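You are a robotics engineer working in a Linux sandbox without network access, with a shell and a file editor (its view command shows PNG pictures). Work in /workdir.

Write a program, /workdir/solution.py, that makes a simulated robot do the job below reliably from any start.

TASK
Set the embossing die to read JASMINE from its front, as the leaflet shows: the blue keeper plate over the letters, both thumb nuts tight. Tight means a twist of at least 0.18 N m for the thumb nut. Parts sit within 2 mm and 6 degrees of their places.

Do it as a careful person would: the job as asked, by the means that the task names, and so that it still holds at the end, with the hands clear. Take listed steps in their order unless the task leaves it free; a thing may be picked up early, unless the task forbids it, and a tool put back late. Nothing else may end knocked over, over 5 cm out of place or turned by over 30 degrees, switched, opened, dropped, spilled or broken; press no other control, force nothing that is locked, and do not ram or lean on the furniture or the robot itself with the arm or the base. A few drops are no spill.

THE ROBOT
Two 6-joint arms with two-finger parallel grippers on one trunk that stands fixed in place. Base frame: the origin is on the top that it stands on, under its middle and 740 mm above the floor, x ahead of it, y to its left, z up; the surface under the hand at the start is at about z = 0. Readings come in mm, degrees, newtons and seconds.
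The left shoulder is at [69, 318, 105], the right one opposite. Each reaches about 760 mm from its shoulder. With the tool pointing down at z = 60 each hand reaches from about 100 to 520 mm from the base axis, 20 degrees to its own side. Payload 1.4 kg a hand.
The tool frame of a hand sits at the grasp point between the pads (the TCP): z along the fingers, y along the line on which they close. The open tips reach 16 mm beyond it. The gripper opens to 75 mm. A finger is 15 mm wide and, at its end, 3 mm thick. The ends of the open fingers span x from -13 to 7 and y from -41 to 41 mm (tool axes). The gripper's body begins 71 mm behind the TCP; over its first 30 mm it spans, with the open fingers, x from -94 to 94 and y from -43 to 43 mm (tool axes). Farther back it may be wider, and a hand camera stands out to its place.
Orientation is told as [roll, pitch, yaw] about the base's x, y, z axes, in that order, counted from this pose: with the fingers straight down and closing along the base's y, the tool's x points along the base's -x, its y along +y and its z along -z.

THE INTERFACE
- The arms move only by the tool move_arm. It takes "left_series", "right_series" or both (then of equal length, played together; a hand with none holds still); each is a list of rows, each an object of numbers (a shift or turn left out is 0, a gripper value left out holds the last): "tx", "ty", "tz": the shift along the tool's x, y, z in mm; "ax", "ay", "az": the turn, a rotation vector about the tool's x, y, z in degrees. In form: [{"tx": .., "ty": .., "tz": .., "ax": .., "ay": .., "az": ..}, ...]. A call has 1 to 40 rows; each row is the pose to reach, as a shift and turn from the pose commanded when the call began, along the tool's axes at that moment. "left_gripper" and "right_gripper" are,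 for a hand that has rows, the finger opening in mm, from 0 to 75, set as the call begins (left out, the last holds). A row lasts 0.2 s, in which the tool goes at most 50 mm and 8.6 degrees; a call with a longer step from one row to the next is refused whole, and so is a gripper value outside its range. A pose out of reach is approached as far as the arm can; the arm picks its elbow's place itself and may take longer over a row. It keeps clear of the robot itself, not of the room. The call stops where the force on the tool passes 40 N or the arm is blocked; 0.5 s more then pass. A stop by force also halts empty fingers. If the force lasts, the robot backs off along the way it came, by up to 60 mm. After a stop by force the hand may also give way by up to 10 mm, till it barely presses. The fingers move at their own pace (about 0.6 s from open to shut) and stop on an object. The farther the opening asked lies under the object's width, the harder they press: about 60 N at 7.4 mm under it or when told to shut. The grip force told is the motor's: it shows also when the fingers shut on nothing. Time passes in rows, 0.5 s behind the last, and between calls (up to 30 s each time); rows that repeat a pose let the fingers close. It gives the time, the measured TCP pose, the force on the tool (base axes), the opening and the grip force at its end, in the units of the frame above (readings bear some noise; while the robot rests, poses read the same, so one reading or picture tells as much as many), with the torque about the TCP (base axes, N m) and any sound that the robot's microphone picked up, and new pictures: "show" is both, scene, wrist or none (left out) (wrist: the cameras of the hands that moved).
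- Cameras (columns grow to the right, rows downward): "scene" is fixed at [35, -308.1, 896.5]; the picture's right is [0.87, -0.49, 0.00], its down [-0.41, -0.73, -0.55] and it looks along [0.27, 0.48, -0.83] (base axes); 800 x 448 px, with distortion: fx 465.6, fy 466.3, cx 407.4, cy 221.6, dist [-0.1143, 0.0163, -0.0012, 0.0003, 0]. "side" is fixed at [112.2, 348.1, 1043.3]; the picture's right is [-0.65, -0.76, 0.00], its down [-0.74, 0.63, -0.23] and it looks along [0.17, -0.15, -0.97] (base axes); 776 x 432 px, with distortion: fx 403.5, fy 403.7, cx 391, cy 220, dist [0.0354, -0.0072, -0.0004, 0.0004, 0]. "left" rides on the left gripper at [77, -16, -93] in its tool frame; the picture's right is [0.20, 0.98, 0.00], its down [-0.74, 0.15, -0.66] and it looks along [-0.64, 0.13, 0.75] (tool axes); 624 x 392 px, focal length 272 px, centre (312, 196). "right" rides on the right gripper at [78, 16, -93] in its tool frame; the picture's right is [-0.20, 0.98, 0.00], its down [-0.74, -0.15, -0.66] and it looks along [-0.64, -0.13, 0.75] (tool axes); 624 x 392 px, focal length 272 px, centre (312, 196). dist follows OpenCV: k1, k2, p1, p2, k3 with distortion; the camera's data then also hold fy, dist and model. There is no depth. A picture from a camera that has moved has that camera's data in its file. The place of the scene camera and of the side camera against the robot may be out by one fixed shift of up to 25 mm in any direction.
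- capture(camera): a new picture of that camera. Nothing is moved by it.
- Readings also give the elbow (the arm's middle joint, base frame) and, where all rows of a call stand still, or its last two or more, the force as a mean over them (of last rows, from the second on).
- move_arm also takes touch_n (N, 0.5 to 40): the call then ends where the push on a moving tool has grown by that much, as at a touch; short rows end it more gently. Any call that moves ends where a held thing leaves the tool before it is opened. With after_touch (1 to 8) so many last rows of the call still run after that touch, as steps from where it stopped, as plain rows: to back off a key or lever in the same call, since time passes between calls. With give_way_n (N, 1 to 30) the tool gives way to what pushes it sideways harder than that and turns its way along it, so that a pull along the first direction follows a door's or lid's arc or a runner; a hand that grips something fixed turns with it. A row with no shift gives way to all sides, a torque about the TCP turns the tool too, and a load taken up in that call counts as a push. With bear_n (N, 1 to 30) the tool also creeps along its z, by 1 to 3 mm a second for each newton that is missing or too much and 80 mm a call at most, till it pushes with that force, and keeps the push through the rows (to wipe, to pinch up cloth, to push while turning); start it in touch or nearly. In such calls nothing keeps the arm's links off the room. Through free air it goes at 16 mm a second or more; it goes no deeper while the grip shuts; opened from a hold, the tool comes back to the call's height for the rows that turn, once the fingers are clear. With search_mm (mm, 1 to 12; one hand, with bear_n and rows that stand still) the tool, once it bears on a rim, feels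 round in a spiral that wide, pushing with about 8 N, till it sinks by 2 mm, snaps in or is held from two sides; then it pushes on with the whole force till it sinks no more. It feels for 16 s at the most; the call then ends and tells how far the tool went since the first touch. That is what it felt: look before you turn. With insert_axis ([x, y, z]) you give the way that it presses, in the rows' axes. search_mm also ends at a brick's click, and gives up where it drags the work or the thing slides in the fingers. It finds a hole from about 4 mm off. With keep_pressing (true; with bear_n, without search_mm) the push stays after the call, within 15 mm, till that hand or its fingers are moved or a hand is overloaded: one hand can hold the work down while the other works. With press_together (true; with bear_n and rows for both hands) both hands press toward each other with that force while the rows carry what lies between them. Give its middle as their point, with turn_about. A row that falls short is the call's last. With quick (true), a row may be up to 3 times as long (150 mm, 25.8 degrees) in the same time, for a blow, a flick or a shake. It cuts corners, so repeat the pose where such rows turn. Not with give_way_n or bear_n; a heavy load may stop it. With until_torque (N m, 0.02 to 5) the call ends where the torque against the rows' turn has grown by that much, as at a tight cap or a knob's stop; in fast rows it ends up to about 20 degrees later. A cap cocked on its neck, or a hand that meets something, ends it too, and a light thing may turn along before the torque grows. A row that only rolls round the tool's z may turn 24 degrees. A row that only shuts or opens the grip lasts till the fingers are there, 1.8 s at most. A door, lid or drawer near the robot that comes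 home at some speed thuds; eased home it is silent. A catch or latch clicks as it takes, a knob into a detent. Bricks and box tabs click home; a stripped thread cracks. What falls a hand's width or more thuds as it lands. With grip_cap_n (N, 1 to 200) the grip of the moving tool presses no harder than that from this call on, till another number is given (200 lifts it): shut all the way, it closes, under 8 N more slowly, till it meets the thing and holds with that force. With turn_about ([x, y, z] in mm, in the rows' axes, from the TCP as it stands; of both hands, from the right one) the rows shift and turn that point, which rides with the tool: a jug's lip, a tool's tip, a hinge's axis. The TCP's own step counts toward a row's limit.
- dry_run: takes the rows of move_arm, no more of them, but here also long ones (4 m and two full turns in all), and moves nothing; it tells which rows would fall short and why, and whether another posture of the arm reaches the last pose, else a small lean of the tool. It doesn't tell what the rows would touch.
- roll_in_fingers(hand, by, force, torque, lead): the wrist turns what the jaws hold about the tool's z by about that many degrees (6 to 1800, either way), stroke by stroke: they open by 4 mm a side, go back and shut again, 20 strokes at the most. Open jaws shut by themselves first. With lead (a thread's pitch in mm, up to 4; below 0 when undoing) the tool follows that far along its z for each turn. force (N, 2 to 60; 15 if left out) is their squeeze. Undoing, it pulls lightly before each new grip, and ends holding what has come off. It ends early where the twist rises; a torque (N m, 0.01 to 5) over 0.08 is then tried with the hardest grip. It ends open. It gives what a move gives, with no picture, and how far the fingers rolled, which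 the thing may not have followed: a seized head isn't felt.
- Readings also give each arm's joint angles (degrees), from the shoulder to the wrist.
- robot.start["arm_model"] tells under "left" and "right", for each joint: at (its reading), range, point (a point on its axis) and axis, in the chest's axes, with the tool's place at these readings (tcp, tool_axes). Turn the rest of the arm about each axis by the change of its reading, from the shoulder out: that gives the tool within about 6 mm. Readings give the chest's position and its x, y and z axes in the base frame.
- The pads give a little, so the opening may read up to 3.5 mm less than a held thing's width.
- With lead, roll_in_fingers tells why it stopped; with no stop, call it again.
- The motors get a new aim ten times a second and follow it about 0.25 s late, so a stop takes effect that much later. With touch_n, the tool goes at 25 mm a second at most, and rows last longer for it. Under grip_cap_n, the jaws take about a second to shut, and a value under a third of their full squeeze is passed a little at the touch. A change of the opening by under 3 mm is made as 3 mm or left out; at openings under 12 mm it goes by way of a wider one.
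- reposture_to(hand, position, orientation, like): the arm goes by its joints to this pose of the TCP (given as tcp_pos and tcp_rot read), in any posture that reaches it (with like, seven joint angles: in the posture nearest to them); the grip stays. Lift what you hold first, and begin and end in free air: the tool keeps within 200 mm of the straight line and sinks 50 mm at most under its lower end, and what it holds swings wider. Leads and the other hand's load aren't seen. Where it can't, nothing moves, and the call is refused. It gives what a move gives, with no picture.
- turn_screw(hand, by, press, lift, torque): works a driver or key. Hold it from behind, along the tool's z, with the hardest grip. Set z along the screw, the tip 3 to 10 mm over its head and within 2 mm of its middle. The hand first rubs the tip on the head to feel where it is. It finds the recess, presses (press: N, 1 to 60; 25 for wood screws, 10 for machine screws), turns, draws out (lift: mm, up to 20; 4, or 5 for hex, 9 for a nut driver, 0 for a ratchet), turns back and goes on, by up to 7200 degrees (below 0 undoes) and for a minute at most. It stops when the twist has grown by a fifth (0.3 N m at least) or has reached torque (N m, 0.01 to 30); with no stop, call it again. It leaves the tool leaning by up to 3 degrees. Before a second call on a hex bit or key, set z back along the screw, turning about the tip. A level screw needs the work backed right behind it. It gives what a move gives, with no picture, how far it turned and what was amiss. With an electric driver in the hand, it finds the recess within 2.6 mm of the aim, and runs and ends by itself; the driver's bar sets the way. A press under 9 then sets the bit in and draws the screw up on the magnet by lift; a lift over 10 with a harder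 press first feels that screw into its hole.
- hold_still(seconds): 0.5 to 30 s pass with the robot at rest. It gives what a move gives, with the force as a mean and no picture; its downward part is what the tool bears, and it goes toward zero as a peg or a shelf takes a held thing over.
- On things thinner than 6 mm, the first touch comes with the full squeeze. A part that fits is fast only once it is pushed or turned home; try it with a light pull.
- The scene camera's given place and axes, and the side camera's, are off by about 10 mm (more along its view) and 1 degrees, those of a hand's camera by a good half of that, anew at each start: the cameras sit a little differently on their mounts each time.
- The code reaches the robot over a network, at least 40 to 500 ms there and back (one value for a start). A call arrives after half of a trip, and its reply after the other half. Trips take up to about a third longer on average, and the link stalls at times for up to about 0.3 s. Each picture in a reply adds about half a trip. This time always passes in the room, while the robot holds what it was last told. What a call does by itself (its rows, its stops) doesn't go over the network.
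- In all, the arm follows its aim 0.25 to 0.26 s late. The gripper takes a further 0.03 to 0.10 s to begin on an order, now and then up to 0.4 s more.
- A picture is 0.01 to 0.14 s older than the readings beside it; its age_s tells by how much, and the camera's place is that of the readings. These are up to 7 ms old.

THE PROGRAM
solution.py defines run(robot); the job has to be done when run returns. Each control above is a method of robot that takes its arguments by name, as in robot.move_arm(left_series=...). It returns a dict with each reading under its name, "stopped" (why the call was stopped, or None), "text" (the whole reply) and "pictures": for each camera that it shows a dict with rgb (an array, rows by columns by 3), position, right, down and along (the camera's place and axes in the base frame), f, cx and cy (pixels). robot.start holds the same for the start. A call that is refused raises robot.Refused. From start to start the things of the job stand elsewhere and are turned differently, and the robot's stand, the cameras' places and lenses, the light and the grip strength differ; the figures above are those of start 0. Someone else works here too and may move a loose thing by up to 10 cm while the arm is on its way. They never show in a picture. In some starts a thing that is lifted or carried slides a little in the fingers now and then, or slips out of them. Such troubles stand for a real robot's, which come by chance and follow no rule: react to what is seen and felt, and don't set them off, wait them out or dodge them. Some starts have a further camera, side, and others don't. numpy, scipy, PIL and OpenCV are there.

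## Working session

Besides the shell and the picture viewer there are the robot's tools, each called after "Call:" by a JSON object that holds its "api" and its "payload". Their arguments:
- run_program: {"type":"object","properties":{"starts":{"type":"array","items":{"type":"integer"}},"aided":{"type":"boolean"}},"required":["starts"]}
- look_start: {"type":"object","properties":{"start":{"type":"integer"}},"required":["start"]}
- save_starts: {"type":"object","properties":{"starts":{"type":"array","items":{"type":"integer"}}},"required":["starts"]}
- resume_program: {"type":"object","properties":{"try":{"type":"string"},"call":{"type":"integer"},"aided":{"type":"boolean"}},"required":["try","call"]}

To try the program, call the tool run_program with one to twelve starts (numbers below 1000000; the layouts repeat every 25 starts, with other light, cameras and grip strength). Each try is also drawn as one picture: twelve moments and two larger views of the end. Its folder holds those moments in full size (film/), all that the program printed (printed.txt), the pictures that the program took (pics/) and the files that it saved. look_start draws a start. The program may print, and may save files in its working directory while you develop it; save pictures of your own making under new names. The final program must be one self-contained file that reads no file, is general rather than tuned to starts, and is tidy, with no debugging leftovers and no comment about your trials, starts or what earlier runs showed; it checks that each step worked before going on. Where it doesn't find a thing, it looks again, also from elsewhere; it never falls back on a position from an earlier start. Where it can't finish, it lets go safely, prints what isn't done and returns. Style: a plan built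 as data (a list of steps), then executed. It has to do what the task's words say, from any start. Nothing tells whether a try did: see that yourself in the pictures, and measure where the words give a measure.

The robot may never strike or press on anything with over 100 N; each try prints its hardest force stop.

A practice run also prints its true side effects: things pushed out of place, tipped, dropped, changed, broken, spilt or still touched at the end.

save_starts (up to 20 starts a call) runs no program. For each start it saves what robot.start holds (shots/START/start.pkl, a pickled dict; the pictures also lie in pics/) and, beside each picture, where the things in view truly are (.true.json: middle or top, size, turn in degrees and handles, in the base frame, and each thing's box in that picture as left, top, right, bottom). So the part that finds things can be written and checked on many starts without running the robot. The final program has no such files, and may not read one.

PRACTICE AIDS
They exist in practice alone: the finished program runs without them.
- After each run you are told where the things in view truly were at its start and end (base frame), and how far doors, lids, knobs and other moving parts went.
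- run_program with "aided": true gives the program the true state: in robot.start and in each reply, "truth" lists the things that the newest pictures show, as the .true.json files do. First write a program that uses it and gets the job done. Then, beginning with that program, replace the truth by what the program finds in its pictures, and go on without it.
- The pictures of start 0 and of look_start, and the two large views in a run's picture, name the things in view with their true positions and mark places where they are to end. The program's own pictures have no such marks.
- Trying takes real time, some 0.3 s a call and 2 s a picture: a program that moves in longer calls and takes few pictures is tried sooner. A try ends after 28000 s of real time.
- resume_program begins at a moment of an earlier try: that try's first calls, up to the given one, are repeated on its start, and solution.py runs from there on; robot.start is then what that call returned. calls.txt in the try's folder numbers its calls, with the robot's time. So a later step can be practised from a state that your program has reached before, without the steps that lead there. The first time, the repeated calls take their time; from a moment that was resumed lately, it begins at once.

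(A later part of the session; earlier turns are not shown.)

```bash
cd /workdir; cat src/60_* src/70_*
```

```text
# ---------------------------------------------------------------- ways to hold the parts

TIP = np.array([0.5, 0.0, 16.3])
WIDTHS = {"block": 18.0, "plate": 48.0, "nut": 28.4}
RIM_TILT, RIM_OPENING = 66.0, 22.0


def facing(yaw, tilt):
    """Tool axes with the fingers pointing down, and by tilt toward the direction yaw."""
    return rot((0, 0, yaw)) @ rot((0, -tilt, 0)) @ TOOL_DOWN


def pinch(yaw, tilt, ahead, height, at=(0, 0, 0)):
    """The tool's pose with its tip so far ahead of a point and so high above it."""
    axes = facing(yaw, tilt)
    return pose(at + rot((0, 0, yaw)) @ (ahead, 0, height) - axes @ TIP, axes)


def nut_pinch(yaw, tilt):
    return pinch(yaw, tilt, 0.13 * tilt - 2, 6.5 + 0.03 * tilt)


def grasps(kind):
    """The tool's poses in the part's own frame, and what each costs."""
    if kind == "block":
        found = [(pinch(yaw, tilt, 0.22 * tilt - 3.4, 14.5 + 0.03 * tilt), abs(tilt - 8) / 25)
                 for yaw in (0, 180) for tilt in (-10, 0, 8, 16, 24, 30, 35, 38, 40, 42, 44, 48, 52)]
    elif kind == "nut":
        found = [(nut_pinch(yaw, tilt), tilt / 25) for yaw in range(0, 360, 15) for tilt in (0, 10, 20, 28, 34, 40, 45)]
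    else:
        found = [(pinch(yaw, tilt, 0.08 * tilt - 1, 2 + 0.08 * tilt), tilt / 25)
                 for yaw in (0, 180) for tilt in (0, 8, 16, 24, 30, 35, 40, 44)]
    return np.array([grasp for grasp, _ in found]), np.array([cost for _, cost in found])


def fetching_grasps(kind):
    """Grasps that serve only to bring a part nearer: across a block, or with one finger under a rim
    and the other on top, where the hand lies nearly flat and reaches farthest."""
    if kind == "block":
        tools = [pinch(yaw, tilt, 0.22 * tilt - 3.4, 14.5 + 0.03 * tilt) for yaw in (90, 270) for tilt in range(0, 51, 10)]
        return np.array(tools), np.tile(np.arange(6) * 0.4, 2)
    if kind == "nut":
        found = [(yaw, rot((0, 0, yaw)) @ (-9.5, 0, 3.5), 3) for yaw in range(0, 360, 5)]
    else:
        found = [(end + turn, rot((0, 0, end)) @ (-108, -0.3 * turn, -9), 3 + abs(turn) / 30)
                 for end in (0, 180) for turn in range(-50, 51, 10)]
    tools = [pinch(yaw, RIM_TILT, 0, 0, lower_tip - RIM_OPENING / 2 * facing(yaw, RIM_TILT)[:, 0])
             @ pose(axes=rot((0, 0, roll))) for yaw, lower_tip, _ in found for roll in (-90, 90)]
    return np.array(tools), np.repeat([cost for _, _, cost in found], 2)


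def by_rim(tools):
    return np.abs(tools[..., 2, 1]) > 0.6


def above(tools, height):
    """The poses from which these grasps are reached; a rim is reached from behind."""
    return shifted(tools, height * UP - 20 * by_rim(tools)[..., None] * tools[..., :3, 2] * (1, 1, 0))


def awkwardness(hand, tools, opening=None, ignore=(), lift=35.0, wary=0.0):
    """How awkward it is to work at each of these tool poses and above it; infinite where it cannot be done.
    Without an opening, only the joints count."""
    joints = hand.aim(np.stack([tools, above(tools, lift)]).reshape(2, -1, 4, 4))
    leeway = hand.leeway(joints).min(0)
    room = np.where(leeway > 2, 9.0, -1.0)
    if opening is not None and (leeway > 2).any():
        room[leeway > 2] = hand.room(joints[0, leeway > 2], opening, ignore=ignore, alone=True, wary=wary) + 1
    cost = np.where(room >= 0, 5 / np.maximum(leeway, 2) + 1 / (np.maximum(room, 0) + 0.7), np.inf)
    return cost.reshape(tools.shape[:-2])


def between_pads(hold, kind):
    """The part's pose in the tool's frame once the pads have centred it and squared it up."""
    axis = np.argmax(np.abs(hold[1, :3]))
    normal, pivot = hold[:3, axis] * np.sign(hold[1, axis]), apply(inverse(hold), TIP)
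    pivot[axis] = {"block": 15.0, "plate": 4.0, "nut": 12.0}[kind] * (axis == 2)
    if kind == "nut" and axis < 2:
        normal, pivot = (0, 1, 0) - hold[1, 2] * hold[:3, 2], np.array([0, 0, 12.0])
    axes = rot(np.degrees(np.cross(normal, (0, 1, 0)))) @ hold[:3, :3]
    return pose(apply(hold, pivot) * (1, 0, 1) - axes @ pivot, axes)


def vantages(hand, point, distances, steepness=0.3):
    """Tool poses from which the hand's camera has the point in view, best first, with their costs."""
    spots = [apply(hand.mount, distance * np.array(ray))
             for distance in distances for ray in ((0, -0.24, 0.97), (0, 0, 1))]
    axes = np.array([facing(yaw, tilt) for yaw in range(0, 360, 15) for tilt in (-15, 0, 12, 24, 36, 46)])
    tools = np.concatenate([pose(point - axes @ spot, axes) for spot in spots])
    joints, eyes = hand.aim(tools), (tools @ hand.mount)[:, :3, 3]
    leeway, away = hand.leeway(joints), np.linalg.norm(eyes - point, axis=1)
    steep = (eyes[:, 2] - point[2]) / away
    keep = (leeway > 5) & (steep > steepness) & (tools[:, 2, 3] > 65)
    if keep.any():
        keep[keep] = hand.room(joints[keep], 75, alone=True) > 10 + 7 * hand.doubt
    for thing in hand.things:
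        if thing.kind in ("leaflet", "pole") and keep.any():
            keep[keep] = ~thing.hides(eyes[keep], point)
    costs = (4 / leeway + 2.5 * (1 - steep) + away / 150 + np.abs(joints - hand.joints).max(1) / 200)[keep]
    return tools[keep][np.argsort(costs)], np.sort(costs)


# ---------------------------------------------------------------- finding out what lies where

WORD, SYMMETRIC = "JASMINE", "SINO"
REACHED = (np.array([330.0, 100.0]), (560, 620))  # the middle and the half size of the part of the bench that is searched
ALL_YAWS = {"die": np.arange(0, 180, 4), "tray": np.arange(0, 180, 4), "plate": np.arange(0, 180, 4), "nut": [0],
            "block": [0, 45, 90, 135]}


def levelled(where, level):
    return flat(*where[:2, 3], level, yaw_of(where))


def best_fit(view, shape, guesses, spread, reaches, hidden=None):
    """The best fit from several level guesses, leaving out those that end up leaning."""
    fits = [fit([view], shape, guess, spread, reaches, hidden) for guess in guesses]
    return max(fits, key=lambda found: (lean_of(found.pose) < 2 + 2.5 * spread[3], found.merit()))


def closed_die_shape(eye, view):
    samples = die_shape(eye, view)
    return np.vstack([samples[~behind_boxes(samples[:, :3], eye, PLATE_BOXES, 0.3)], plate_shape(eye, view)])


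class Bench:
    """The things on the bench and the arms that look for them."""

    def __init__(self, robot):
        self.robot, self.things = robot, [Thing("pole", pose())]
        self.hands = left, right = [Hand(robot, side, self.things) for side in SIDES]
        left.other, right.other = right, left
        self.calibration = Calibration(self.hands)
        self.views = {name: self.without_arms(View(picture))
                      for name, picture in robot.start["pictures"].items() if name not in SIDES}
        self.glimpses, self.close_views, self.faces = [], [], {}

    def all(self, kind):
        return [thing for thing in self.things if thing.kind == kind]

    def block(self, letter):
        return next((block for block in self.all("block") if block.letter == letter), None)

    @property
    def die(self):
        return self.all("die")[0]

    # -------- the fixed cameras

    def without_arms(self, view):
        for hand in self.hands:
            centres, radii = hand.balls(hand.joints)
            centres = apply(inverse(view.camera), centres[0])
            for pixel, size in zip(view.pixels(centres), view.focal[0] * (radii + 8) / np.maximum(centres[:, 2], 100)):
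                cv2.circle(view.clear, (int(pixel[0]), int(pixel[1])), int(size), 0, -1)
        return view

    def refresh_views(self):
        for hand in self.hands:
            hand.park()
        for name, view in self.views.items():
            self.views[name] = self.without_arms(View(self.robot.capture(camera=name)["pictures"][name], view.camera))

    def candidates(self, kind, count=1):
        """The likeliest places [(score, pose, camera)] of a kind of thing."""
        centre, span = np.r_[REACHED[0], LEVELS[kind][0]], REACHED[1]
        step = 2.5 if kind in ("nut", "block") else 5
        found = [(score, where, name) for name, view in self.views.items()
                 for score, where in search([view], PATTERNS[kind], centre, span, step, ALL_YAWS[kind], count)]
        return sorted(found, key=lambda candidate: -candidate[0])

    def find_leaflet(self, margin):
        """The leaflet stands facing the die."""
        views = [*self.views.values(), *self.close_views]
        found = [search(views, PATTERNS["leaflet"], np.r_[REACHED[0], 0], REACHED[1], 8, yaw + np.arange(0, 30, 3))[0]
                 for yaw in range(0, 360, 30)]
        sights = [apply(inverse(where), self.die.pose[:3, 3]) for _, where in found]
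        found = [candidate for candidate, (x, y, _) in zip(found, sights) if -y > 0.6 * abs(x) + 100]
        self.things[:] = [thing for thing in self.things if thing.kind != "leaflet"]
        if found:
            self.things.append(Thing("leaflet", max(found, key=lambda candidate: candidate[0])[1], margin))

    def survey(self):
        """A first, rough place for everything."""
        del self.things[1:]
        for kind in ("die", "tray", "plate"):
            found = self.candidates(kind)
            self.things.append(Thing(kind, found[0][1], 50))
            self.glimpses += [(self.things[-1], where, name) for _, where, name in found]
        self.find_leaflet(60)

    def correct_cameras(self):
        """Set the fixed cameras right by the things that a hand's camera has found since."""
        ends = np.array([(-110, 0, 0), (110, 0, 0)])
        for name, view in self.views.items():
            pairs = [(apply(seen, ends * np.sign(seen[:3, 0] @ thing.pose[:3, 0])), apply(thing.pose, ends))
                     for thing, seen, camera in self.glimpses if camera == name and not thing.margin]
            pairs = [pair for pair in pairs if np.linalg.norm(pair[0] - pair[1], axis=1).max() < 90]
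            if pairs:
                seen, true = np.concatenate(pairs, 1)
                pixels, told = view.project(seen), view.camera

                def misses(step):
                    return np.r_[(view.pixels(apply(inverse(moved(told, step)), true)) - pixels).ravel() / 2,
                                 step / (20, 20, 20, 1, 1, 1)]
                view.camera = moved(told, least_squares(misses, np.zeros(6), loss="soft_l1").x)
        self.glimpses = []

    # -------- the hands' cameras

    def hider(self, *seen):
        """A test for points that lie behind loose things other than those to be seen."""
        things = [thing for thing in self.things if thing.kind in WIDTHS and thing not in seen and not thing.margin]
        return lambda points, eye: np.any([np.zeros(len(points), bool)]
                                          + [thing.hides(points, eye) for thing in things], 0)

    def level_of(self, kind, where):
        if kind == "block":
            return 4.0 * (self.all("tray")[0].distance(np.r_[where[:2, 3], 2]) <= 0)
        return min(LEVELS[kind], key=lambda z: abs(z - where[2, 3]))

    def learn(self, hand, thing, found):
        """Take a sighting in; gives the thing's pose as this hand has to reckon with it here."""
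        seen = inverse(hand.tool) @ found.pose
        level = self.level_of(thing.kind, found.pose)
        self.calibration.add(hand, found, level, thing.kind == "die")
        thing.pose, thing.margin = levelled(hand.tool @ seen, level), 0
        if thing.kind == "plate" and level:
            self.things[:] = [other for other in self.things if other.kind != "rest"]
            self.things.append(Thing("rest", levelled(thing.pose, 0)))
        if thing.kind == "die":
            thing.pose = flat(*self.calibration.die[:2], DIE_TOP, self.calibration.die[2])
            for part in self.things:
                part.pose = part.pose if part.seat is None else thing.pose @ part.seat
        return hand.tool @ seen

    def see_die(self, hand, view):
        """The die's pose near where it is expected, or None."""
        plates = [plate for plate in self.all("plate") if plate.seat is not None]
        found = fit([view], closed_die_shape if plates else die_shape, self.die.pose, (3, 3, 2, 0.6, 0.6, 0.6),
                    (10, 7, 5, 3.5, 2.5, 2), self.hider(*plates))
        return self.learn(hand, self.die, found) if found.share > 0.5 and found.count > 60 else None

    def spot(self, hand, view, thing, near, span, turn=None):
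        """The thing's pose if it shows within span of a place and within turn of its yaw, else None."""
        kind, doubt = thing.kind, hand.doubt
        pattern = PATTERNS[thing.letter or kind]
        yaws = ALL_YAWS[kind] if kind != "block" else np.arange(0, 360, 8)
        if turn is not None and kind != "nut":
            yaws = yaw_of(thing.pose) + np.arange(-turn, turn + 1, 3)
        step = {"block": 0.7, "nut": 1.5}.get(kind, 2.5)
        others = [other.pose[:2, 3] for other in self.all(kind) if other is not thing and not other.margin]
        places = [(score, where) for level in LEVELS[kind] for score, where in search(
            [view], pattern, np.r_[near[:2], level], span, step, yaws, 1 if span < 30 else 3, 25)
            if score > 0.25 and all(norm(other - where[:2, 3]) > 14 for other in others)]
        if kind == "tray":
            if not places or places[0][0] < 0.6:
                return None
            thing.pose, thing.margin = places[0][1], 0
            return thing.pose
        if kind == "block":
            places = [place for place in places if self.letter_at(view, place[1]) == thing.letter]
        guesses = [levelled(where, self.level_of(kind, where)) for _, where in places]
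        if kind != "block" or thing.letter in SYMMETRIC:
            guesses = [where @ flat(0, 0, 0, 180 * (where[:3, 0] @ thing.pose[:3, 0] < 0)) for where in guesses]
        guesses += [thing.pose] * (kind == "die" and not thing.margin)
        if not guesses:
            return None
        if doubt > 2:
            guesses = [shifted(guess, z * UP) for guess in guesses for z in (-12, 0, 12)]
        spread = (15, 15, 3 * doubt, doubt, doubt, 0.1 if kind == "nut" else 4)
        reaches = (6, 5, 3.5, 2.5, 2) if kind == "block" else (14, 10, 8, 7, 5, 3.5, 2.5, 2)
        found = best_fit(view, thing.shape(), guesses, spread, reaches, self.hider(thing))
        if kind in ("die", "plate"):
            guesses = [found.pose @ pose((x, 0, 0)) for x in (-40, -20, -10, 0, 10, 20, 40)]
            found = best_fit(view, thing.shape(), guesses, spread, reaches[2:], self.hider(thing))
        if found.share < 0.55 or found.count < (25 if kind in ("block", "nut") else 150):
            return None
        return self.learn(hand, thing, found)

    def see_again(self, hand, thing, where):
        """The pose of a thing that was just seen, now from close by; None if it is gone."""
        found = fit([hand.look()], thing.shape(), where, (1.2, 1.2, 1.2, 0.6, 0.6, 0.1 if thing.kind == "nut" else 1),
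                    (8, 6, 5, 3.5, 2.5, 2), self.hider(thing), noise=1.0)
        return found.pose if found.share > 0.4 and norm(gap(where, found.pose)[:3]) < 6 else None

    @staticmethod
    def letter_scores(view, where, turns=(0, 180)):
        """For each letter: how well it shows at a place, and its best pose there."""
        yaws = np.add.outer(yaw_of(where) + np.array(turns), (-3, 0, 3)).ravel()
        return {letter: search([view], PATTERNS[letter], where[:3, 3], 4, 0.6, yaws)[0] for letter in STROKES}

    def letter_at(self, view, where):
        scores = self.letter_scores(view, where, (0, 90, 180, 270))
        return max(scores, key=lambda letter: scores[letter][0])

    def read_tray(self):
        """Find the blocks in the tray, and tell which is which."""
        tray, slots = self.all("tray")[0], []
        self.seek(tray)
        for x in (-65, 65):
            hand, view = self.look_at(apply(tray.pose, (x, 0, 30)), (150, 190, 240))
            if hand is None:
                continue
            for score, where in search([view], PATTERNS["block"], tray.pose[:3, 3] + 4 * UP, 160, 1.5,
                                       [yaw_of(tray.pose)], 16, 24):
                if score > 0.4 and self.level_of("block", where):
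                    slots.append(self.letter_scores(view, where))
        slots.sort(key=lambda slot: -max(score for score, _ in slot.values()))
        places = np.array([max(slot.values(), key=lambda found: found[0])[1][:2, 3] for slot in slots])
        slots = [slot for k, slot in enumerate(slots) if (np.linalg.norm(places[:k] - places[k], axis=1) > 18).all()]
        gone = [block.letter for block in self.all("block") if block.seat is not None or block.pose[2, 3] < 1]
        letters = [letter for letter in STROKES if letter not in gone]
        scores = np.array([[slot[letter][0] for letter in letters] for slot in slots]).reshape(-1, len(letters))
        found = {letters[j]: slots[i][letters[j]][1] for i, j in zip(*linear_sum_assignment(-scores ** 3))
                 if scores[i, j] > 0.25}
        upright = sum(where[:3, 0] for letter, where in found.items() if letter not in SYMMETRIC)
        for letter in letters:
            if letter in found or letter in WORD:
                if self.block(letter) is None:
                    self.things.append(Thing("block", shifted(tray.pose, 4 * UP), letter=letter))
                block = self.block(letter)
                block.pose, block.margin = found.get(letter, block.pose), 0 if letter in found else 1
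                if letter in SYMMETRIC and np.dot(block.pose[:3, 0], upright).sum() < 0:
                    block.pose = block.pose @ flat(0, 0, 0, 180)

    def look_at(self, point, distances=(200, 250, 320, 400), hands=None):
        """Bring the best placed hand's camera before a point; gives the hand and its view."""
        options = [(costs[0] + 0.3 * hand.parked + hand.doubt / 3, hand, tools[0])
                   for hand in hands or self.hands if not hand.load
                   for tools, costs in [vantages(hand, point, distances)] if len(tools)]
        if not options:
            return None, None
        _, hand, tool = min(options, key=lambda option: option[0])
        hand.travel(tool, opening=75)
        if hand.mount is hand.told_mount:
            hand.learn_mount()
        return hand, hand.look()

    def leads(self, thing):
        """Places to look for a thing: where it was, where the fixed cameras suggest, then all over the bench."""
        last = thing.pose[:3, 3].copy()
        yield last
        self.refresh_views()
        known = [other.pose[:2, 3] for other in self.all(thing.kind) if other is not thing and not other.margin]
        yield from [where[:3, 3] for _, where, _ in self.candidates(thing.kind, 3 + len(known))
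                    if all(norm(place - where[:2, 3]) > 25 for place in known)][:4]
        yield from sorted(grid(range(-100, 800, 210), range(-420, 700, 210), 0), key=lambda place: norm(place - last))

    def seek(self, thing):
        distances = {"block": (150, 190, 240), "nut": (150, 200, 260, 320, 400)}.get(thing.kind, (250, 300, 350, 420))
        for lead in self.leads(thing):
            hand, view = self.look_at(np.r_[lead[:2], 25], distances)
            if hand and self.spot(hand, view, thing, lead, 130) is not None:
                return hand
        raise Trouble(f"the {thing} is nowhere to be seen")

    def find_again(self, thing):
        """A thing is not where it was; a block may have gone along with its tray."""
        thing.margin = 1
        if thing.kind == "block" and thing.pose[2, 3] > 1:
            self.read_tray()

    def calibrate(self, hand):
        """Look at the die from postures far apart, which tells the arm's errors."""
        been = []
        for k in range(9):
            spots = [(0, (250, 300, 350))] if len(been) < 2 else [(x, (180, 220, 260)) for x in (-40, 40)]
            tools = np.concatenate([vantages(hand, apply(self.die.pose, (x, 0, 0)), away, 0.45)[0] for x, away in spots])
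            if len(been) == 6 or not len(tools):
                break
            shares = hand.sees(tools, apply(self.die.pose, patch(135, 30, 0, step=15)))
            tools = tools[shares >= min(0.88, shares.max() - 0.1)]
            apart = np.linalg.norm((hand.aim(tools)[:, None] - np.reshape(been, (-1, 6))) * (1, 1, 1, 1, 1, 0.5), axis=2)
            order = np.argsort(-apart.min(1, initial=1e3), kind="stable")
            hand.travel(tools[order[5 * (k - len(been)) % len(order)]], opening=75)
            if hand.mount is hand.told_mount:
                hand.learn_mount()
            view = hand.look()
            where = self.spot(hand, view, self.die, self.die.pose[:3, 3], 28 if len(been) > 2 else 70, 9)
            if where is not None:
                been.append(hand.joints)
                self.note_faces(view, inverse(hand.tool @ hand.mount) @ where)
                self.close_views += [view] * (len(been) > 3)
                hand.doubt = (3, 3, 2, 1.5, 1, 1)[len(been) - 1]

    def note_faces(self, view, die):
        """Note how red the middle of each long face of the die looks; die is its pose in the camera's axes."""
        eye = inverse(die)[:3, 3]
        for side in (-1, 1):
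            if side * eye[1] - DIE_HALF[1] > 0.2 * norm(eye):
                label = np.array([(x, side * DIE_HALF[1], z) for x in range(-20, 21, 2) for z in range(-17, -6, 2)])
                pixels = view.pixels(apply(die, label))
                if view.sample(view.clear, pixels).mean() > 0.6:
                    self.faces[side] = max(self.faces.get(side, 0), view.sample(view.map("red"), pixels).mean())

    def find_front(self):
        """The front is the long face with the red label."""
        for side in (-1, 1):
            if side not in self.faces and max(self.faces.values(), default=0) < 0.1:
                hand, view = self.look_at(apply(self.die.pose, (0, side * 90, 20)), (160, 210))
                if hand:
                    self.note_faces(view, inverse(view.camera) @ self.die.pose)
        if not self.faces:
            raise Trouble("the front of the die cannot be seen")
        return max((-1, 1), key=lambda side: self.faces.get(side, 0.1))

    def free_spots(self, thing):
        """Level poses on the bare bench top where a thing can be set down."""
        places = grid(range(-60, 720, 30), range(-400, 660, 30), 0)
        spots = flat(places[:, :1], places[:, 1:2], 0, np.arange(0, 360, 30) + 0 * places[:, :1]).reshape(-1, 4, 4)
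        balls = thing.balls()
        centres = apply(spots, balls[:, :3]) + 60 * UP
        others = [Thing(other.kind, shifted(other.pose, 60 * UP), other.margin)
                  for other in self.things if other is not thing]
        around = apply(spots, np.vstack([balls[::3, :3] * (1, 1, 0) + step for step in grid((-22, 22), (-22, 22), 0)]))
        bare = np.max([view.looks("table", around) for view in self.views.values()], 0)
        return spots[(clearance(centres, balls[:, 3], others) > 24) & (bare.mean(1) > 0.7)]
```

```bash
cd /workdir; cat src/80_* src/90_*; cat dev/dbg.py
```

```text
# ---------------------------------------------------------------- choosing a hand and a grasp

DETOUR = 7.0  # a single grasp that costs more is given up for two


class Move:
    """A hand, its grasp in the part's frame, and the pose that the part is taken to: a seat on the die or a spot."""

    def __init__(self, cost, hand, grasp, goal, final):
        self.cost, self.hand, self.grasp, self.goal, self.final = cost, hand, grasp, goal, final


def wide_opening(thing, grasp):
    return RIM_OPENING if by_rim(thing.pose @ grasp) else min(75.0, WIDTHS[thing.kind] + 19 + 8 * (thing.kind == "plate"))


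def taking_costs(hand, thing, tools, own):
    return own + hand.doubt / 2 + awkwardness(hand, thing.pose @ tools, wide_opening(thing, tools[0]), [thing])


def putting_costs(bench, hand, thing, seats, tools):
    return awkwardness(hand, bench.die.pose @ seats[:, None] @ tools, WIDTHS[thing.kind], [thing], 50) + hand.doubt / 2


def direct_move(bench, thing, seats):
    """The best move that takes a part to one of its seats in one grasp."""
    tools, own = grasps(thing.kind)
    moves = []
    for hand in bench.hands:
        costs = taking_costs(hand, thing, tools, own) + putting_costs(bench, hand, thing, seats, tools)
        seat, k = np.unravel_index(np.argmin(costs), costs.shape)
        moves.append(Move(costs[seat, k] + 0.2 * hand.parked, hand, tools[k], seats[seat], True))
    return min(moves, key=lambda move: move.cost)


def resting(thing, spots, grasp):
    """The part's poses at these spots while a finger is still under its rim."""
    return shifted(spots, 12.5 * UP * (thing.kind == "plate") * by_rim(grasp))


def stopover_move(bench, thing, seats, roughly=False, avoided=()):
    """The best move to a spot on the bench from where a second grasp takes the part to its seat.
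    Roughly, only its cost is wanted."""
    def cheapest(options):
        return sorted((option for option in options if np.isfinite(option[0])), key=lambda option: option[0])[:10]

    tools, own = grasps(thing.kind)
    firsts = [option for hand in bench.hands for kinds in ((tools, own), fetching_grasps(thing.kind))
              for option in cheapest(zip(taking_costs(hand, thing, *kinds), itertools.repeat(hand), kinds[0]))]
    if thing in [hand.load for hand in bench.hands]:
        firsts = [(0, hand, inverse(hand.hold)) for hand in bench.hands if hand.load is thing]
    seconds = [option for hand in bench.hands for option in cheapest(
        zip(own + putting_costs(bench, hand, thing, seats, tools).min(0), itertools.repeat(hand), tools))]
    if not firsts or not seconds:
        raise Trouble(f"the {thing} is out of reach" if seconds else f"the place of the {thing} is out of reach")
    if roughly:
        return Move(sum(min(option[0] for option in options) for options in (firsts, seconds)) + 3, None, None, None, False)

    def costs(options, spots, checked):
        return np.array([cost + awkwardness(hand, resting(thing, spots, grasp) @ grasp,
                                            wide_opening(thing, grasp) if checked else None, [thing], 45, 12)
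                         for cost, hand, grasp in options])

    spots = bench.free_spots(thing)
    for other in avoided:
        spots = spots[np.linalg.norm(spots[:, :3, 3] - other.pose[:3, 3], axis=1) > 330]
    detours = np.linalg.norm(spots[:, :3, 3] - thing.pose[:3, 3], axis=1) / 400
    hopes = costs(firsts, spots, False).min(0) + costs(seconds, spots, False).min(0) + detours
    order = np.argsort(hopes)[:np.isfinite(hopes).sum()]
    for start in range(0, len(order), 150):
        some = order[start:start + 150]
        first = costs(firsts, spots[some], True)
        total = first.min(0) + costs(seconds, spots[some], True).min(0) + detours[some]
        if np.isfinite(total.min()):
            _, hand, grasp = firsts[np.argmin(first[:, np.argmin(total)])]
            return Move(total.min(), hand, grasp, resting(thing, spots[some[np.argmin(total)]], grasp), False)
    raise Trouble(f"there is no room to set the {thing} down")


def choose_move(bench, thing, seats, roughly=False):
    move = direct_move(bench, thing, seats)
    return move if move.cost < DETOUR else stopover_move(bench, thing, seats, roughly)


def pocket_seat(k):
    return flat(POCKETS[k], 0, -POCKET_DEPTH)


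def seats_of(bench, thing):
    """The poses, in the die's frame, that a part may end in."""
    if thing.kind == "block":
        return pocket_seat(WORD.index(thing.letter))[None]
    if thing.kind == "plate":
        return flat(0, 0, 0, np.array([0, 180]))
    taken = [nut.seat[0, 3] for nut in bench.all("nut") if nut.seat is not None]
    return flat(next(x for x in STUDS if x not in taken), 0, PLATE_TOP, np.arange(0, 360, 15))


def letter_order(bench):
    """The word's blocks, beginning at the end that leaves the fingers more room in the tray and on the die."""
    def cost(blocks):
        total, poses = 0, [block.pose for block in blocks]
        for block in blocks:
            try:
                total += choose_move(bench, block, seats_of(bench, block), roughly=True).cost
            except Trouble:
                total += 100
            block.pose = bench.die.pose @ seats_of(bench, block)[0]
        for block, where in zip(blocks, poses):
            block.pose = where
        return total
    blocks = [bench.block(letter) for letter in WORD]
    return min((blocks, blocks[::-1]), key=cost)


# ---------------------------------------------------------------- handling the parts

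# Heights above its seat at which a part first meets the die, and at which it is home or safely on its way.
ENTRY = {"block": 10.0, "plate": 26.5, "nut": 18.5}
HOME = {"block": 0.0, "plate": 0.0, "nut": 9.0}


def lowest(hand, tool):
    """The height of the held part's lowest point at a pose of the tool."""
    balls = hand.load.balls()
    return (apply(tool @ hand.hold, balls[:, :3])[:, 2] - balls[:, 3]).min() + 3


def check_grip(hand):
    expected = {"plate": 8.0, "nut": 11.7}[hand.load.kind] if by_rim(inverse(hand.hold)) else WIDTHS[hand.load.kind]
    if not expected - 4 < hand.width < expected + 4:
        raise Trouble(f"the {hand.load} is not held as it should be")


def see_held(hand):
    """Check on the part in the fingers, and note it if it has slid; gives the view."""
    view = hand.look()
    check_grip(hand)
    shape, turn = hand.load.shape(held=True), np.kron(np.eye(2), hand.tool[:3, :3])

    def refit(guess, spread, reaches):
        prior = turn @ np.diag(np.array(spread) ** -2.0) @ turn.T
        return fit([view], shape, hand.tool @ guess, prior, reaches, noise=1.5)

    found = refit(hand.hold, (0.6, 0.3, 0.6, 0.3, 1, 0.3), (4, 3, 2))
    middle = pose(TIP - (0, 0, 5))
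    slid = max((refit(middle @ nudge(np.array([x, 0, z, 0, pitch, 0])) @ inverse(middle) @ hand.hold,
                      (4, 0.3, 4, 0.3, 10, 0.3), (8, 6, 5, 3.5, 2.5, 2))
                for x, z, pitch in ((0, 0, 0), (-4, 0, 0), (4, 0, 0), (0, 4, 0), (0, 0, -10), (0, 0, 10))), key=Fit.merit)
    if slid.share > max(found.share + 0.12, 0.5) and slid.count > 1.25 * found.count:
        found = slid
    if found.share > 0.35:
        hand.hold = inverse(hand.tool) @ found.pose
    hand.load.pose = hand.tool @ hand.hold
    return view


def take(bench, thing, move):
    """Pick a part up. Gives False, with the part's place corrected, if it has to be planned anew."""
    hand, grasp, expected = move.hand, move.grasp, thing.pose
    hand.travel(above(expected @ grasp, 35), opening=wide_opening(thing, grasp))
    where = bench.spot(hand, hand.look(), thing, expected[:3, 3], 20, 9)
    if where is not None and (norm(gap(expected, thing.pose)) > 12
                              or np.isinf(awkwardness(hand, thing.pose @ grasp, None, lift=25))):
        return False
    for stage in range(3):
        if where is None:
            hand.glide(above(expected @ grasp, 35))
            bench.find_again(thing)
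            return False
        tool = above(where @ grasp, 1.5) if by_rim(grasp) else where @ grasp
        if stage == 2 or stage and norm(gap(hand.tool, tool)[:3]) < 2:
            break
        hand.glide(tool, 6)
        hand.settle(tool, 1.0, 1.2, 2)
        where = bench.see_again(hand, thing, where)
    if by_rim(grasp):
        tool = where @ grasp
        for share in (0.6, -0.1):
            hand.glide(shifted(tool, (above(tool, 0) - tool)[:3, 3] * share), 2, press=2)
    hand.grip(0)
    hand.load, hand.hold = thing, between_pads(inverse(hand.tool) @ where, thing.kind)
    check_grip(hand)
    hand.glide(above(tool, 40 + max(0, where[2, 3] - lowest(hand, tool))), 6)
    check_grip(hand)
    return True


def let_go(hand, where, opening):
    hand.load.pose, hand.load = where, None
    hand.grip(opening)


def set_down(hand, move):
    """Put the held part on a spot of the bench."""
    thing = hand.load
    tool = move.goal @ (move.grasp if by_rim(move.grasp) else inverse(hand.hold))
    touching = shifted(tool, max(0, -lowest(hand, tool)) * UP)
    hand.travel(shifted(touching, 35 * UP))
    check_grip(hand)
    hand.glide(touching, 4, press=2)
    let_go(hand, levelled(move.goal, 0), RIM_OPENING if by_rim(tool) else WIDTHS[thing.kind] + 12)
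    thing.margin = 1
    if by_rim(tool):
        hand.glide(shifted(tool, 2 * UP), 5)
        hand.glide(above(above(tool, 1), 1), 3)
    hand.glide(above(hand.goal, 40))


def feel_down(hand, tool, radius):
    """Bear on toward a pose with a tremor, circling round it if a radius is given."""
    turns = np.arange(12 if radius else 8)
    circling = radius * np.stack([np.cos(turns * np.pi / 6), np.sin(turns * np.pi / 6), 0 * turns], 1)
    sinking = np.maximum(0, 1 - (turns + 1) / 5)[:, None] * (hand.tool[2, 3] - tool[2, 3]) * UP * (not radius)
    postures = hand.aim(shifted(tool, circling + sinking)) + TREMOR * ((-1) ** turns)[:, None]
    hand.drive(np.vstack([postures, hand.aim(tool)]))


def work_in(hand, tool, kind):
    """Work the held part down toward a pose of the tool; gives whether it got home."""
    radii, height = [0, 0.8, 1.5, 2.2, 3, 3.8], hand.tool[2, 3] - tool[2, 3]
    while radii and height > HOME[kind] + 1.5:
        feel_down(hand, shifted(tool, max(min(height, ENTRY[kind]) - 5, HOME[kind] - 2.5) * UP), radii.pop(0))
        before, height = height, hand.tool[2, 3] - tool[2, 3]
        if height < min(before, ENTRY[kind]) - 2.5:
            tool, radii = pose(np.r_[hand.tool[:2, 3], tool[2, 3]], tool[:3, :3]), [0, 1, 2, 2]
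    return height < HOME[kind] + 3


def insert(bench, move):
    """Bring the held part onto its seat on the die, and let go of it there."""
    hand, seat = move.hand, move.goal
    thing, die = hand.load, bench.die.pose
    entry = ENTRY[thing.kind]

    def target(height):
        return shifted(die @ seat @ inverse(hand.hold), height * UP)

    def look():
        seen = bench.see_die(hand, see_held(hand))
        return bench.die.pose if seen is None else seen

    for _ in range(3):
        aside = pose((0, -50 * np.sign(hand.mount[1, 3]) * (thing.kind == "plate"), 0))
        hand.travel(target(entry + 22) @ aside)
        die = look()
        hand.glide(target(entry + 22), 10)
        hand.glide(target(entry + 5), 5)
        for _ in range(3):
            hand.settle(target(entry + 5), 0.5, 2, 2)
            die = die if thing.kind == "plate" else look()
            if norm(gap(hand.tool, target(0))[:2]) < 0.8:
                break
        if work_in(hand, target(0), thing.kind):
            check_grip(hand)
            thing.seat = seat
            let_go(hand, bench.die.pose @ seat, WIDTHS[thing.kind] + 9)
            hand.glide(shifted(hand.tool, 45 * UP), 8)
            return
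        hand.glide(target(entry + 15), 5)
    raise Trouble(f"the {thing} does not go onto its seat")


def bring(bench, thing):
    """Fetch a part and seat it, by way of the bench top where one grasp cannot do both."""
    for _ in range(7):
        if thing.margin:
            bench.seek(thing)
        move = choose_move(bench, thing, seats_of(bench, thing))
        if take(bench, thing, move):
            if move.final:
                return insert(bench, move)
            set_down(move.hand, move)
    raise Trouble(f"the {thing} cannot be picked up")


# ---------------------------------------------------------------- screwing a nut down

TIGHT, STROKE_GRIP, STROKE_OPENING = 0.28, 24.0, 42.0


def stroke_poses(bench, nut):
    """The hand and the tool's poses, in the die's frame, for the longest clockwise stroke round a stud."""
    yaws, options = np.arange(720, 0, -5.0), []
    for hand, tilt in itertools.product(bench.hands, (0, 10, 20, 28, 34, 40, 45)):
        tools = flat(*nut.seat[:3, 3] + UP, yaws) @ nut_pinch(0, tilt)
        joints = hand.aim(bench.die.pose @ tools)
        free = hand.leeway(joints) > 7
        if free.any():
            free[free] = hand.room(joints[free], STROKE_OPENING, ignore=[nut], alone=True) > 2
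        runs = [list(run) for good, run in itertools.groupby(range(len(yaws)), free.__getitem__) if good]
        options += [(5 * len(run) - tilt - 20 * hand.doubt, hand, tools[run]) for run in runs if len(run) > 5]
    if not options:
        raise Trouble("no hand can turn the nut")
    return max(options, key=lambda option: option[0])[1:]


def nut_height(bench, hand, nut):
    """The die's pose, and how high the nut stands above its seat (None if it is not on its stud)."""
    view = hand.look()
    die = bench.see_die(hand, view)
    die = bench.die.pose if die is None else die
    found = best_fit(view, nut_shape, [shifted(die @ nut.seat, z * UP) for z in (0, 4, 8, 12)],
                     (0.6, 0.6, 4, 0.3, 0.3, 0.1), (6, 5, 3.5, 2.5, 2))
    return die, (inverse(die @ nut.seat) @ found.pose)[2, 3] if found.share > 0.4 else None


def tighten(hand, die, tools):
    """Turn slowly with the hardest grip; gives whether the nut has resisted as a tight one does."""
    hand.follow(np.array([hand.joints, hand.aim(die @ tools[0])]))
    hand.grip(0)
    postures = hand.aim(die @ tools[:9])
    stopped = hand.drive(np.vstack([between(a, b, 2.5)[1:] for a, b in zip(postures, postures[1:])]),
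                         may_stop=True, until_torque=TIGHT)
    hand.grip(STROKE_OPENING)
    return bool(stopped) and "torque" in stopped


def screw_down(bench, nut):
    hand, tools = stroke_poses(bench, nut)
    at = len(tools) // 2
    hand.travel(shifted(bench.die.pose @ tools[at], 40 * UP), opening=STROKE_OPENING)
    die, height = nut_height(bench, hand, nut)
    if height is None:
        nut.seat, nut.margin = None, 1
        raise Trouble("the nut is not on its stud")
    hand.glide(die @ tools[at], 6)
    for stroke in range(4 + 3600 // (5 * len(tools))):
        postures = hand.aim(die @ tools)
        hand.follow(np.vstack([hand.joints, postures[at::-1]]))
        hand.settle(die @ tools[0], 1.5, 1.5, 1)
        hand.grip(STROKE_GRIP)
        stopped = hand.follow(postures, may_stop=True, until_torque=0.15)
        at = np.argmin(np.abs(postures - hand.joints).sum(1))
        hand.grip(STROKE_OPENING)
        if stopped or stroke % 3 == 2:
            die, height = nut_height(bench, hand, nut)
            if height is not None and height < (2 if stopped else 0.6):
                at = min(at, len(tools) - 9)
                if tighten(hand, die, tools[at:]):
                    hand.glide(shifted(hand.tool, 45 * UP), 8)
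                    return
    raise Trouble("the nut does not come down tight")


# ---------------------------------------------------------------- the steps

def find_die(bench):
    bench.survey()
    bench.refresh_views()
    bench.survey()
    first = bench.seek(bench.die)
    for hand in (first, first.other):
        bench.calibrate(hand)
    if bench.find_front() > 0:
        bench.calibration.turn_die()
        bench.die.pose = bench.die.pose @ flat(0, 0, 0, 180)


def find_parts(bench):
    bench.read_tray()
    bench.correct_cameras()
    bench.find_leaflet(20)
    bench.seek(bench.all("plate")[0])
    while len(bench.all("nut")) < len(STUDS):
        known = [nut.pose[:2, 3] for nut in bench.all("nut")]
        where = next(where for _, where, _ in bench.candidates("nut", 3)
                     if all(norm(where[:2, 3] - place) > 22 for place in known))
        bench.things.append(Thing("nut", where, 15))
        bench.seek(bench.things[-1])


def next_fetch(bench):
    """Of the plate and the nuts that lie too far for a proper grasp: the easiest one to bring nearer, and how.
    If none can be had, a nut that may be in the way."""
    def moves(parts, avoided=()):
        for part in parts:
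            with contextlib.suppress(Trouble):
                yield part, stopover_move(bench, part, seats_of(bench, part), avoided=avoided)

    loose = [part for part in bench.all("nut") + bench.all("plate") if part.seat is None]
    for part in loose:
        if part.margin:
            bench.seek(part)
    far = [part for part in loose if direct_move(bench, part, seats_of(bench, part)).cost >= DETOUR]
    beside = [nut for nut in loose if nut.kind == "nut" and any(0 < apart(nut, part) < 200 for part in far)]
    options = list(moves(far)) or list(moves(beside, far))
    return min(options, key=lambda option: option[1].cost, default=(None, None))


def fetch_far_parts(bench):
    for _ in range(8):
        part, move = next_fetch(bench)
        if part is None:
            return
        if take(bench, part, move):
            set_down(move.hand, move)


def lay_plate(bench):
    bring(bench, bench.all("plate")[0])


def fasten_nut(bench, stud):
    nut = next((nut for nut in bench.all("nut") if nut.seat is not None and nut.seat[0, 3] == stud), None)
    if nut is None:
        nut = min((nut for nut in bench.all("nut") if nut.seat is None),
                  key=lambda nut: direct_move(bench, nut, seats_of(bench, nut)).cost)
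        bring(bench, nut)
    screw_down(bench, nut)


def clear_hands(bench):
    for hand in bench.hands:
        hand.park()


SURVEY = [("find the die and its front", find_die), ("find the letters, the plate and the nuts", find_parts)]


def assembly(bench):
    return ([("fetch the far parts", fetch_far_parts)]
            + [(f"set the {block}", bring, block) for block in letter_order(bench)]
            + [("lay the keeper plate", lay_plate)]
            + [(f"fasten nut {n + 1}", fasten_nut, stud) for n, stud in enumerate(STUDS)])


def recover(bench):
    """After a trouble: get the hands empty and clear of the work."""
    for hand in bench.hands:
        thing = hand.load
        if thing and hand.width < 5:
            let_go(hand, levelled(hand.tool @ hand.hold, 0), 40)
            thing.margin = 1
        if not hand.parked:
            hand.glide(shifted(hand.tool, 40 * UP), 6, may_stop=True)
        if hand.load:
            set_down(hand, stopover_move(bench, thing, seats_of(bench, thing)))


def perform(bench, step):
    name, action, *arguments = step
    for _ in range(4):
        try:
            action(bench, *arguments)
            print(f"done: {name}")
            return True
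        except (Trouble, bench.robot.Refused) as trouble:
            print(f"trouble with '{name}': {trouble}")
            recover(bench)
    return False


def run(robot):
    bench = Bench(robot)
    plan = list(SURVEY)
    while plan and perform(bench, plan[0]):
        if plan.pop(0) == SURVEY[-1]:
            plan += assembly(bench)
    clear_hands(bench)
    if plan:
        print("NOT DONE: " + "; ".join(step[0] for step in plan))
# dev-only hooks: log calls, fits and overlays into the run folder
import lib,os
from lib import *
OUT=open('out.txt','w');LOG=[];T0=time.time()
def say(*a): print(f'[{NOW[0]}|{NOW[1]:.0f}s]',*a,file=OUT,flush=True)
NOW=[0,0.];TRUTH={}
class Spy:
    def __init__(s,r):s.r=r;s.start=r.start;s.Refused=r.Refused;s.keep(r.start)
    def keep(s,res):
        for t in res.get('truth') or []:
            k=t['name'] if 'nut' not in t['name'] else None
            if k:TRUTH[k]=t
        if res.get('truth'):TRUTH['nuts']=[t for t in res['truth'] if 'nut' in t['name']]
    def __getattr__(s,n):
        f=getattr(s.r,n)
        def g(**kw):
            res=f(**kw);NOW[0]+=1;NOW[1]=res.get('t',NOW[1]);s.keep(res)
            if res.get('stopped'):say('STOPPED',n,res['stopped'])
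            LOG.append((NOW[0],n,{k:v for k,v in kw.items() if 'series' not in k},{k:v for k,v in res.items() if k not in('pictures','truth')}))
            return res
        return g
def overlay(tag,v,items,sc=2,box=None):
    os.makedirs('ov',exist_ok=True);cv2.imwrite(f'ov/{NOW[0]:04d}_{tag}.jpg',draw(v,items,sc,.6,box),[1,88])
def tt(name):
    t=TRUTH.get(name);return t and (t['centre'],t['yaw'],t['tilt'],t['foot_top_z'])
def extra(res): return ' | '.join(l for l in res['text'].split('\n') if l and not l.startswith(('left_','right_','chest','t:')))[:400]
def save(): pickle.dump(LOG,open('log.pkl','wb'));say('real',time.time()-T0,'cpu',time.process_time())
STATE=[]
_note=lib.Hand.note
def note(s,reply):
    _note(s,reply);STATE.append((NOW[0],s.side,s.command,s.reading,s.anchored,reply.get(s.side+'_mean force'),s.force,s.torque,s.width))
lib.Hand.note=note
def save(): pickle.dump((LOG,STATE),open('log.pkl','wb'));say('real',time.time()-T0,'cpu',time.process_time())
class _P(pickle.Pickler):
    def persistent_id(s,o): return 'robot' if isinstance(o,Spy) else None
def checkpoint(w,name):
    with open(f'ck_{name}_{NOW[0]}.pkl','wb') as f:_P(f).dump((w,NOW[0],TRUTH))
def restore(robot,path):
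    spy=Spy(robot)
    class U(pickle.Unpickler):
        def persistent_load(s,i):return spy
    w,NOW[0],t=U(open(glob.glob('/workdir/runs/'+path)[0],'rb')).load();TRUTH.update(t);return w
```

Call:
{"api": "run_program", "payload": {"starts": [0,3], "aided": true}}

```text
start 0: the program ran to its end; ended at 1280 s after 460 calls; force stops 0; side effects: none; picture: runs/034_start0/film.png
truly, at the start (base frame, mm): letter j block middle [351.0, 364.0, 19.0], turned -72.0 degrees; letter a block middle [336.0, 410.0, 19.0], turned -72.0 degrees; letter s block middle [404.0, 382.0, 19.0], turned -72.0 degrees; letter m block middle [359.0, 519.0, 19.0], turned -72.0 degrees; letter i block middle [389.0, 427.0, 19.0], turned -72.0 degrees; letter n block middle [291.0, 547.0, 19.0], turned -72.0 degrees; letter e block middle [306.0, 501.0, 19.0], turned -72.0 degrees; keeper plate middle [468.0, -146.0, 18.0], turned -100.0 degrees; thumb nut middle [362.0, -86.0, 9.0], turned 113.0 degrees; thumb nut middle [191.0, -146.0, 9.0], turned 150.0 degrees; letter t block middle [344.0, 564.0, 19.0], turned -72.0 degrees; plate rest middle [468.0, -146.0, 7.0], turned -100.0 degrees; letter o block middle [321.0, 456.0, 19.0], turned -72.0 degrees; letter tray middle [348.0, 464.0, 7.0], turned -72.0 degrees; letter l block middle [374.0, 473.0, 19.0], turned -72.0 degrees
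truly, at the end (base frame, mm): letter j block middle [310.0, 190.0, 29.0], turned -91.0 degrees; letter a block middle [310.0, 170.0, 29.0], turned -91.0 degrees; letter s block middle [310.0, 150.0, 29.0], turned -91.0 degrees; letter m block middle [310.0, 130.0, 29.0], turned -90.0 degrees; letter i block middle [310.0, 110.0, 29.0], turned -90.0 degrees; letter n block middle [310.0, 90.0, 29.0], turned -91.0 degrees; letter e block middle [310.0, 70.0, 29.0], turned -90.0 degrees; keeper plate middle [310.0, 131.0, 28.0], turned -90.0 degrees; thumb nut middle [310.0, 24.0, 41.0], turned 105.0 degrees; thumb nut middle [310.0, 236.0, 41.0], turned -169.0 degrees; letter o block middle [321.0, 456.0, 19.0], turned -72.0 degrees; letter tray middle [348.0, 464.0, 7.0], turned -72.0 degrees; letter t block middle [344.0, 564.0, 19.0], turned -72.0 degrees; letter l block middle [374.0, 473.0, 19.0], turned -72.0 degrees

start 3: the program ran to its end; ended at 1484 s after 575 calls; force stops 0; side effects: none; picture: runs/034_start3/film.png
truly, at the start (base frame, mm): letter j block middle [368.0, 95.0, 19.0], turned 25.0 degrees; letter a block middle [325.0, 75.0, 19.0], turned 25.0 degrees; letter s block middle [345.0, 146.0, 19.0], turned 25.0 degrees; letter m block middle [214.0, 85.0, 19.0], turned 25.0 degrees; letter i block middle [301.0, 126.0, 19.0], turned 25.0 degrees; letter n block middle [194.0, 14.0, 19.0], turned 25.0 degrees; letter e block middle [238.0, 34.0, 19.0], turned 25.0 degrees; keeper plate middle [748.0, 125.0, 18.0], turned 31.0 degrees; thumb nut middle [592.0, 88.0, 9.0], turned 104.0 degrees; thumb nut middle [774.0, -104.0, 9.0], turned 26.0 degrees; leaflet middle [555.0, 333.0, 133.0], turned -1.0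 degrees; letter l block middle [258.0, 105.0, 19.0], turned 25.0 degrees; letter tray middle [270.0, 80.0, 7.0], turned 25.0 degrees; letter o block middle [281.0, 54.0, 19.0], turned 25.0 degrees; letter t block middle [171.0, 65.0, 19.0], turned 25.0 degrees; plate rest middle [748.0, 125.0, 7.0], turned 31.0 degrees
truly, at the end (base frame, mm): letter j block middle [460.0, -40.0, 29.0], turned 1.0 degrees; letter a block middle [480.0, -40.0, 29.0], turned 0.0 degrees; letter s block middle [500.0, -40.0, 29.0], turned 0.0 degrees; letter m block middle [520.0, -40.0, 29.0], turned 1.0 degrees; letter i block middle [540.0, -40.0, 29.0], turned 0.0 degrees; letter n block middle [560.0, -40.0, 29.0], turned 1.0 degrees; letter e block middle [580.0, -40.0, 29.0], turned 0.0 degrees; keeper plate middle [576.0, -203.0, 4.0], turned 32.0 degrees; thumb nut middle [391.0, -110.0, 9.0], turned 44.0 degrees; thumb nut middle [486.0, -167.0, 9.0], turned 65.0 degrees; leaflet middle [555.0, 333.0, 133.0], turned -1.0 degrees; letter l block middle [258.0, 105.0, 19.0], turned 25.0 degrees
trouble with 'fetch the far parts': the plate is not held as it should be
trouble with 'fetch the far parts': the plate is not held as it should be
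trouble with 'fetch the far parts': the plate is not held as it should be
trouble with 'lay the keeper plate': the plate does not go onto its seat
trouble with 'lay the keeper plate': the plate does not go onto its seat
trouble with 'lay the keeper plate': the plate does not go onto its seat
trouble with 'lay the keeper plate': the plate does not go onto its seat
NOT DONE: lay the keeper plate; fasten nut 1; fasten nut 2
```

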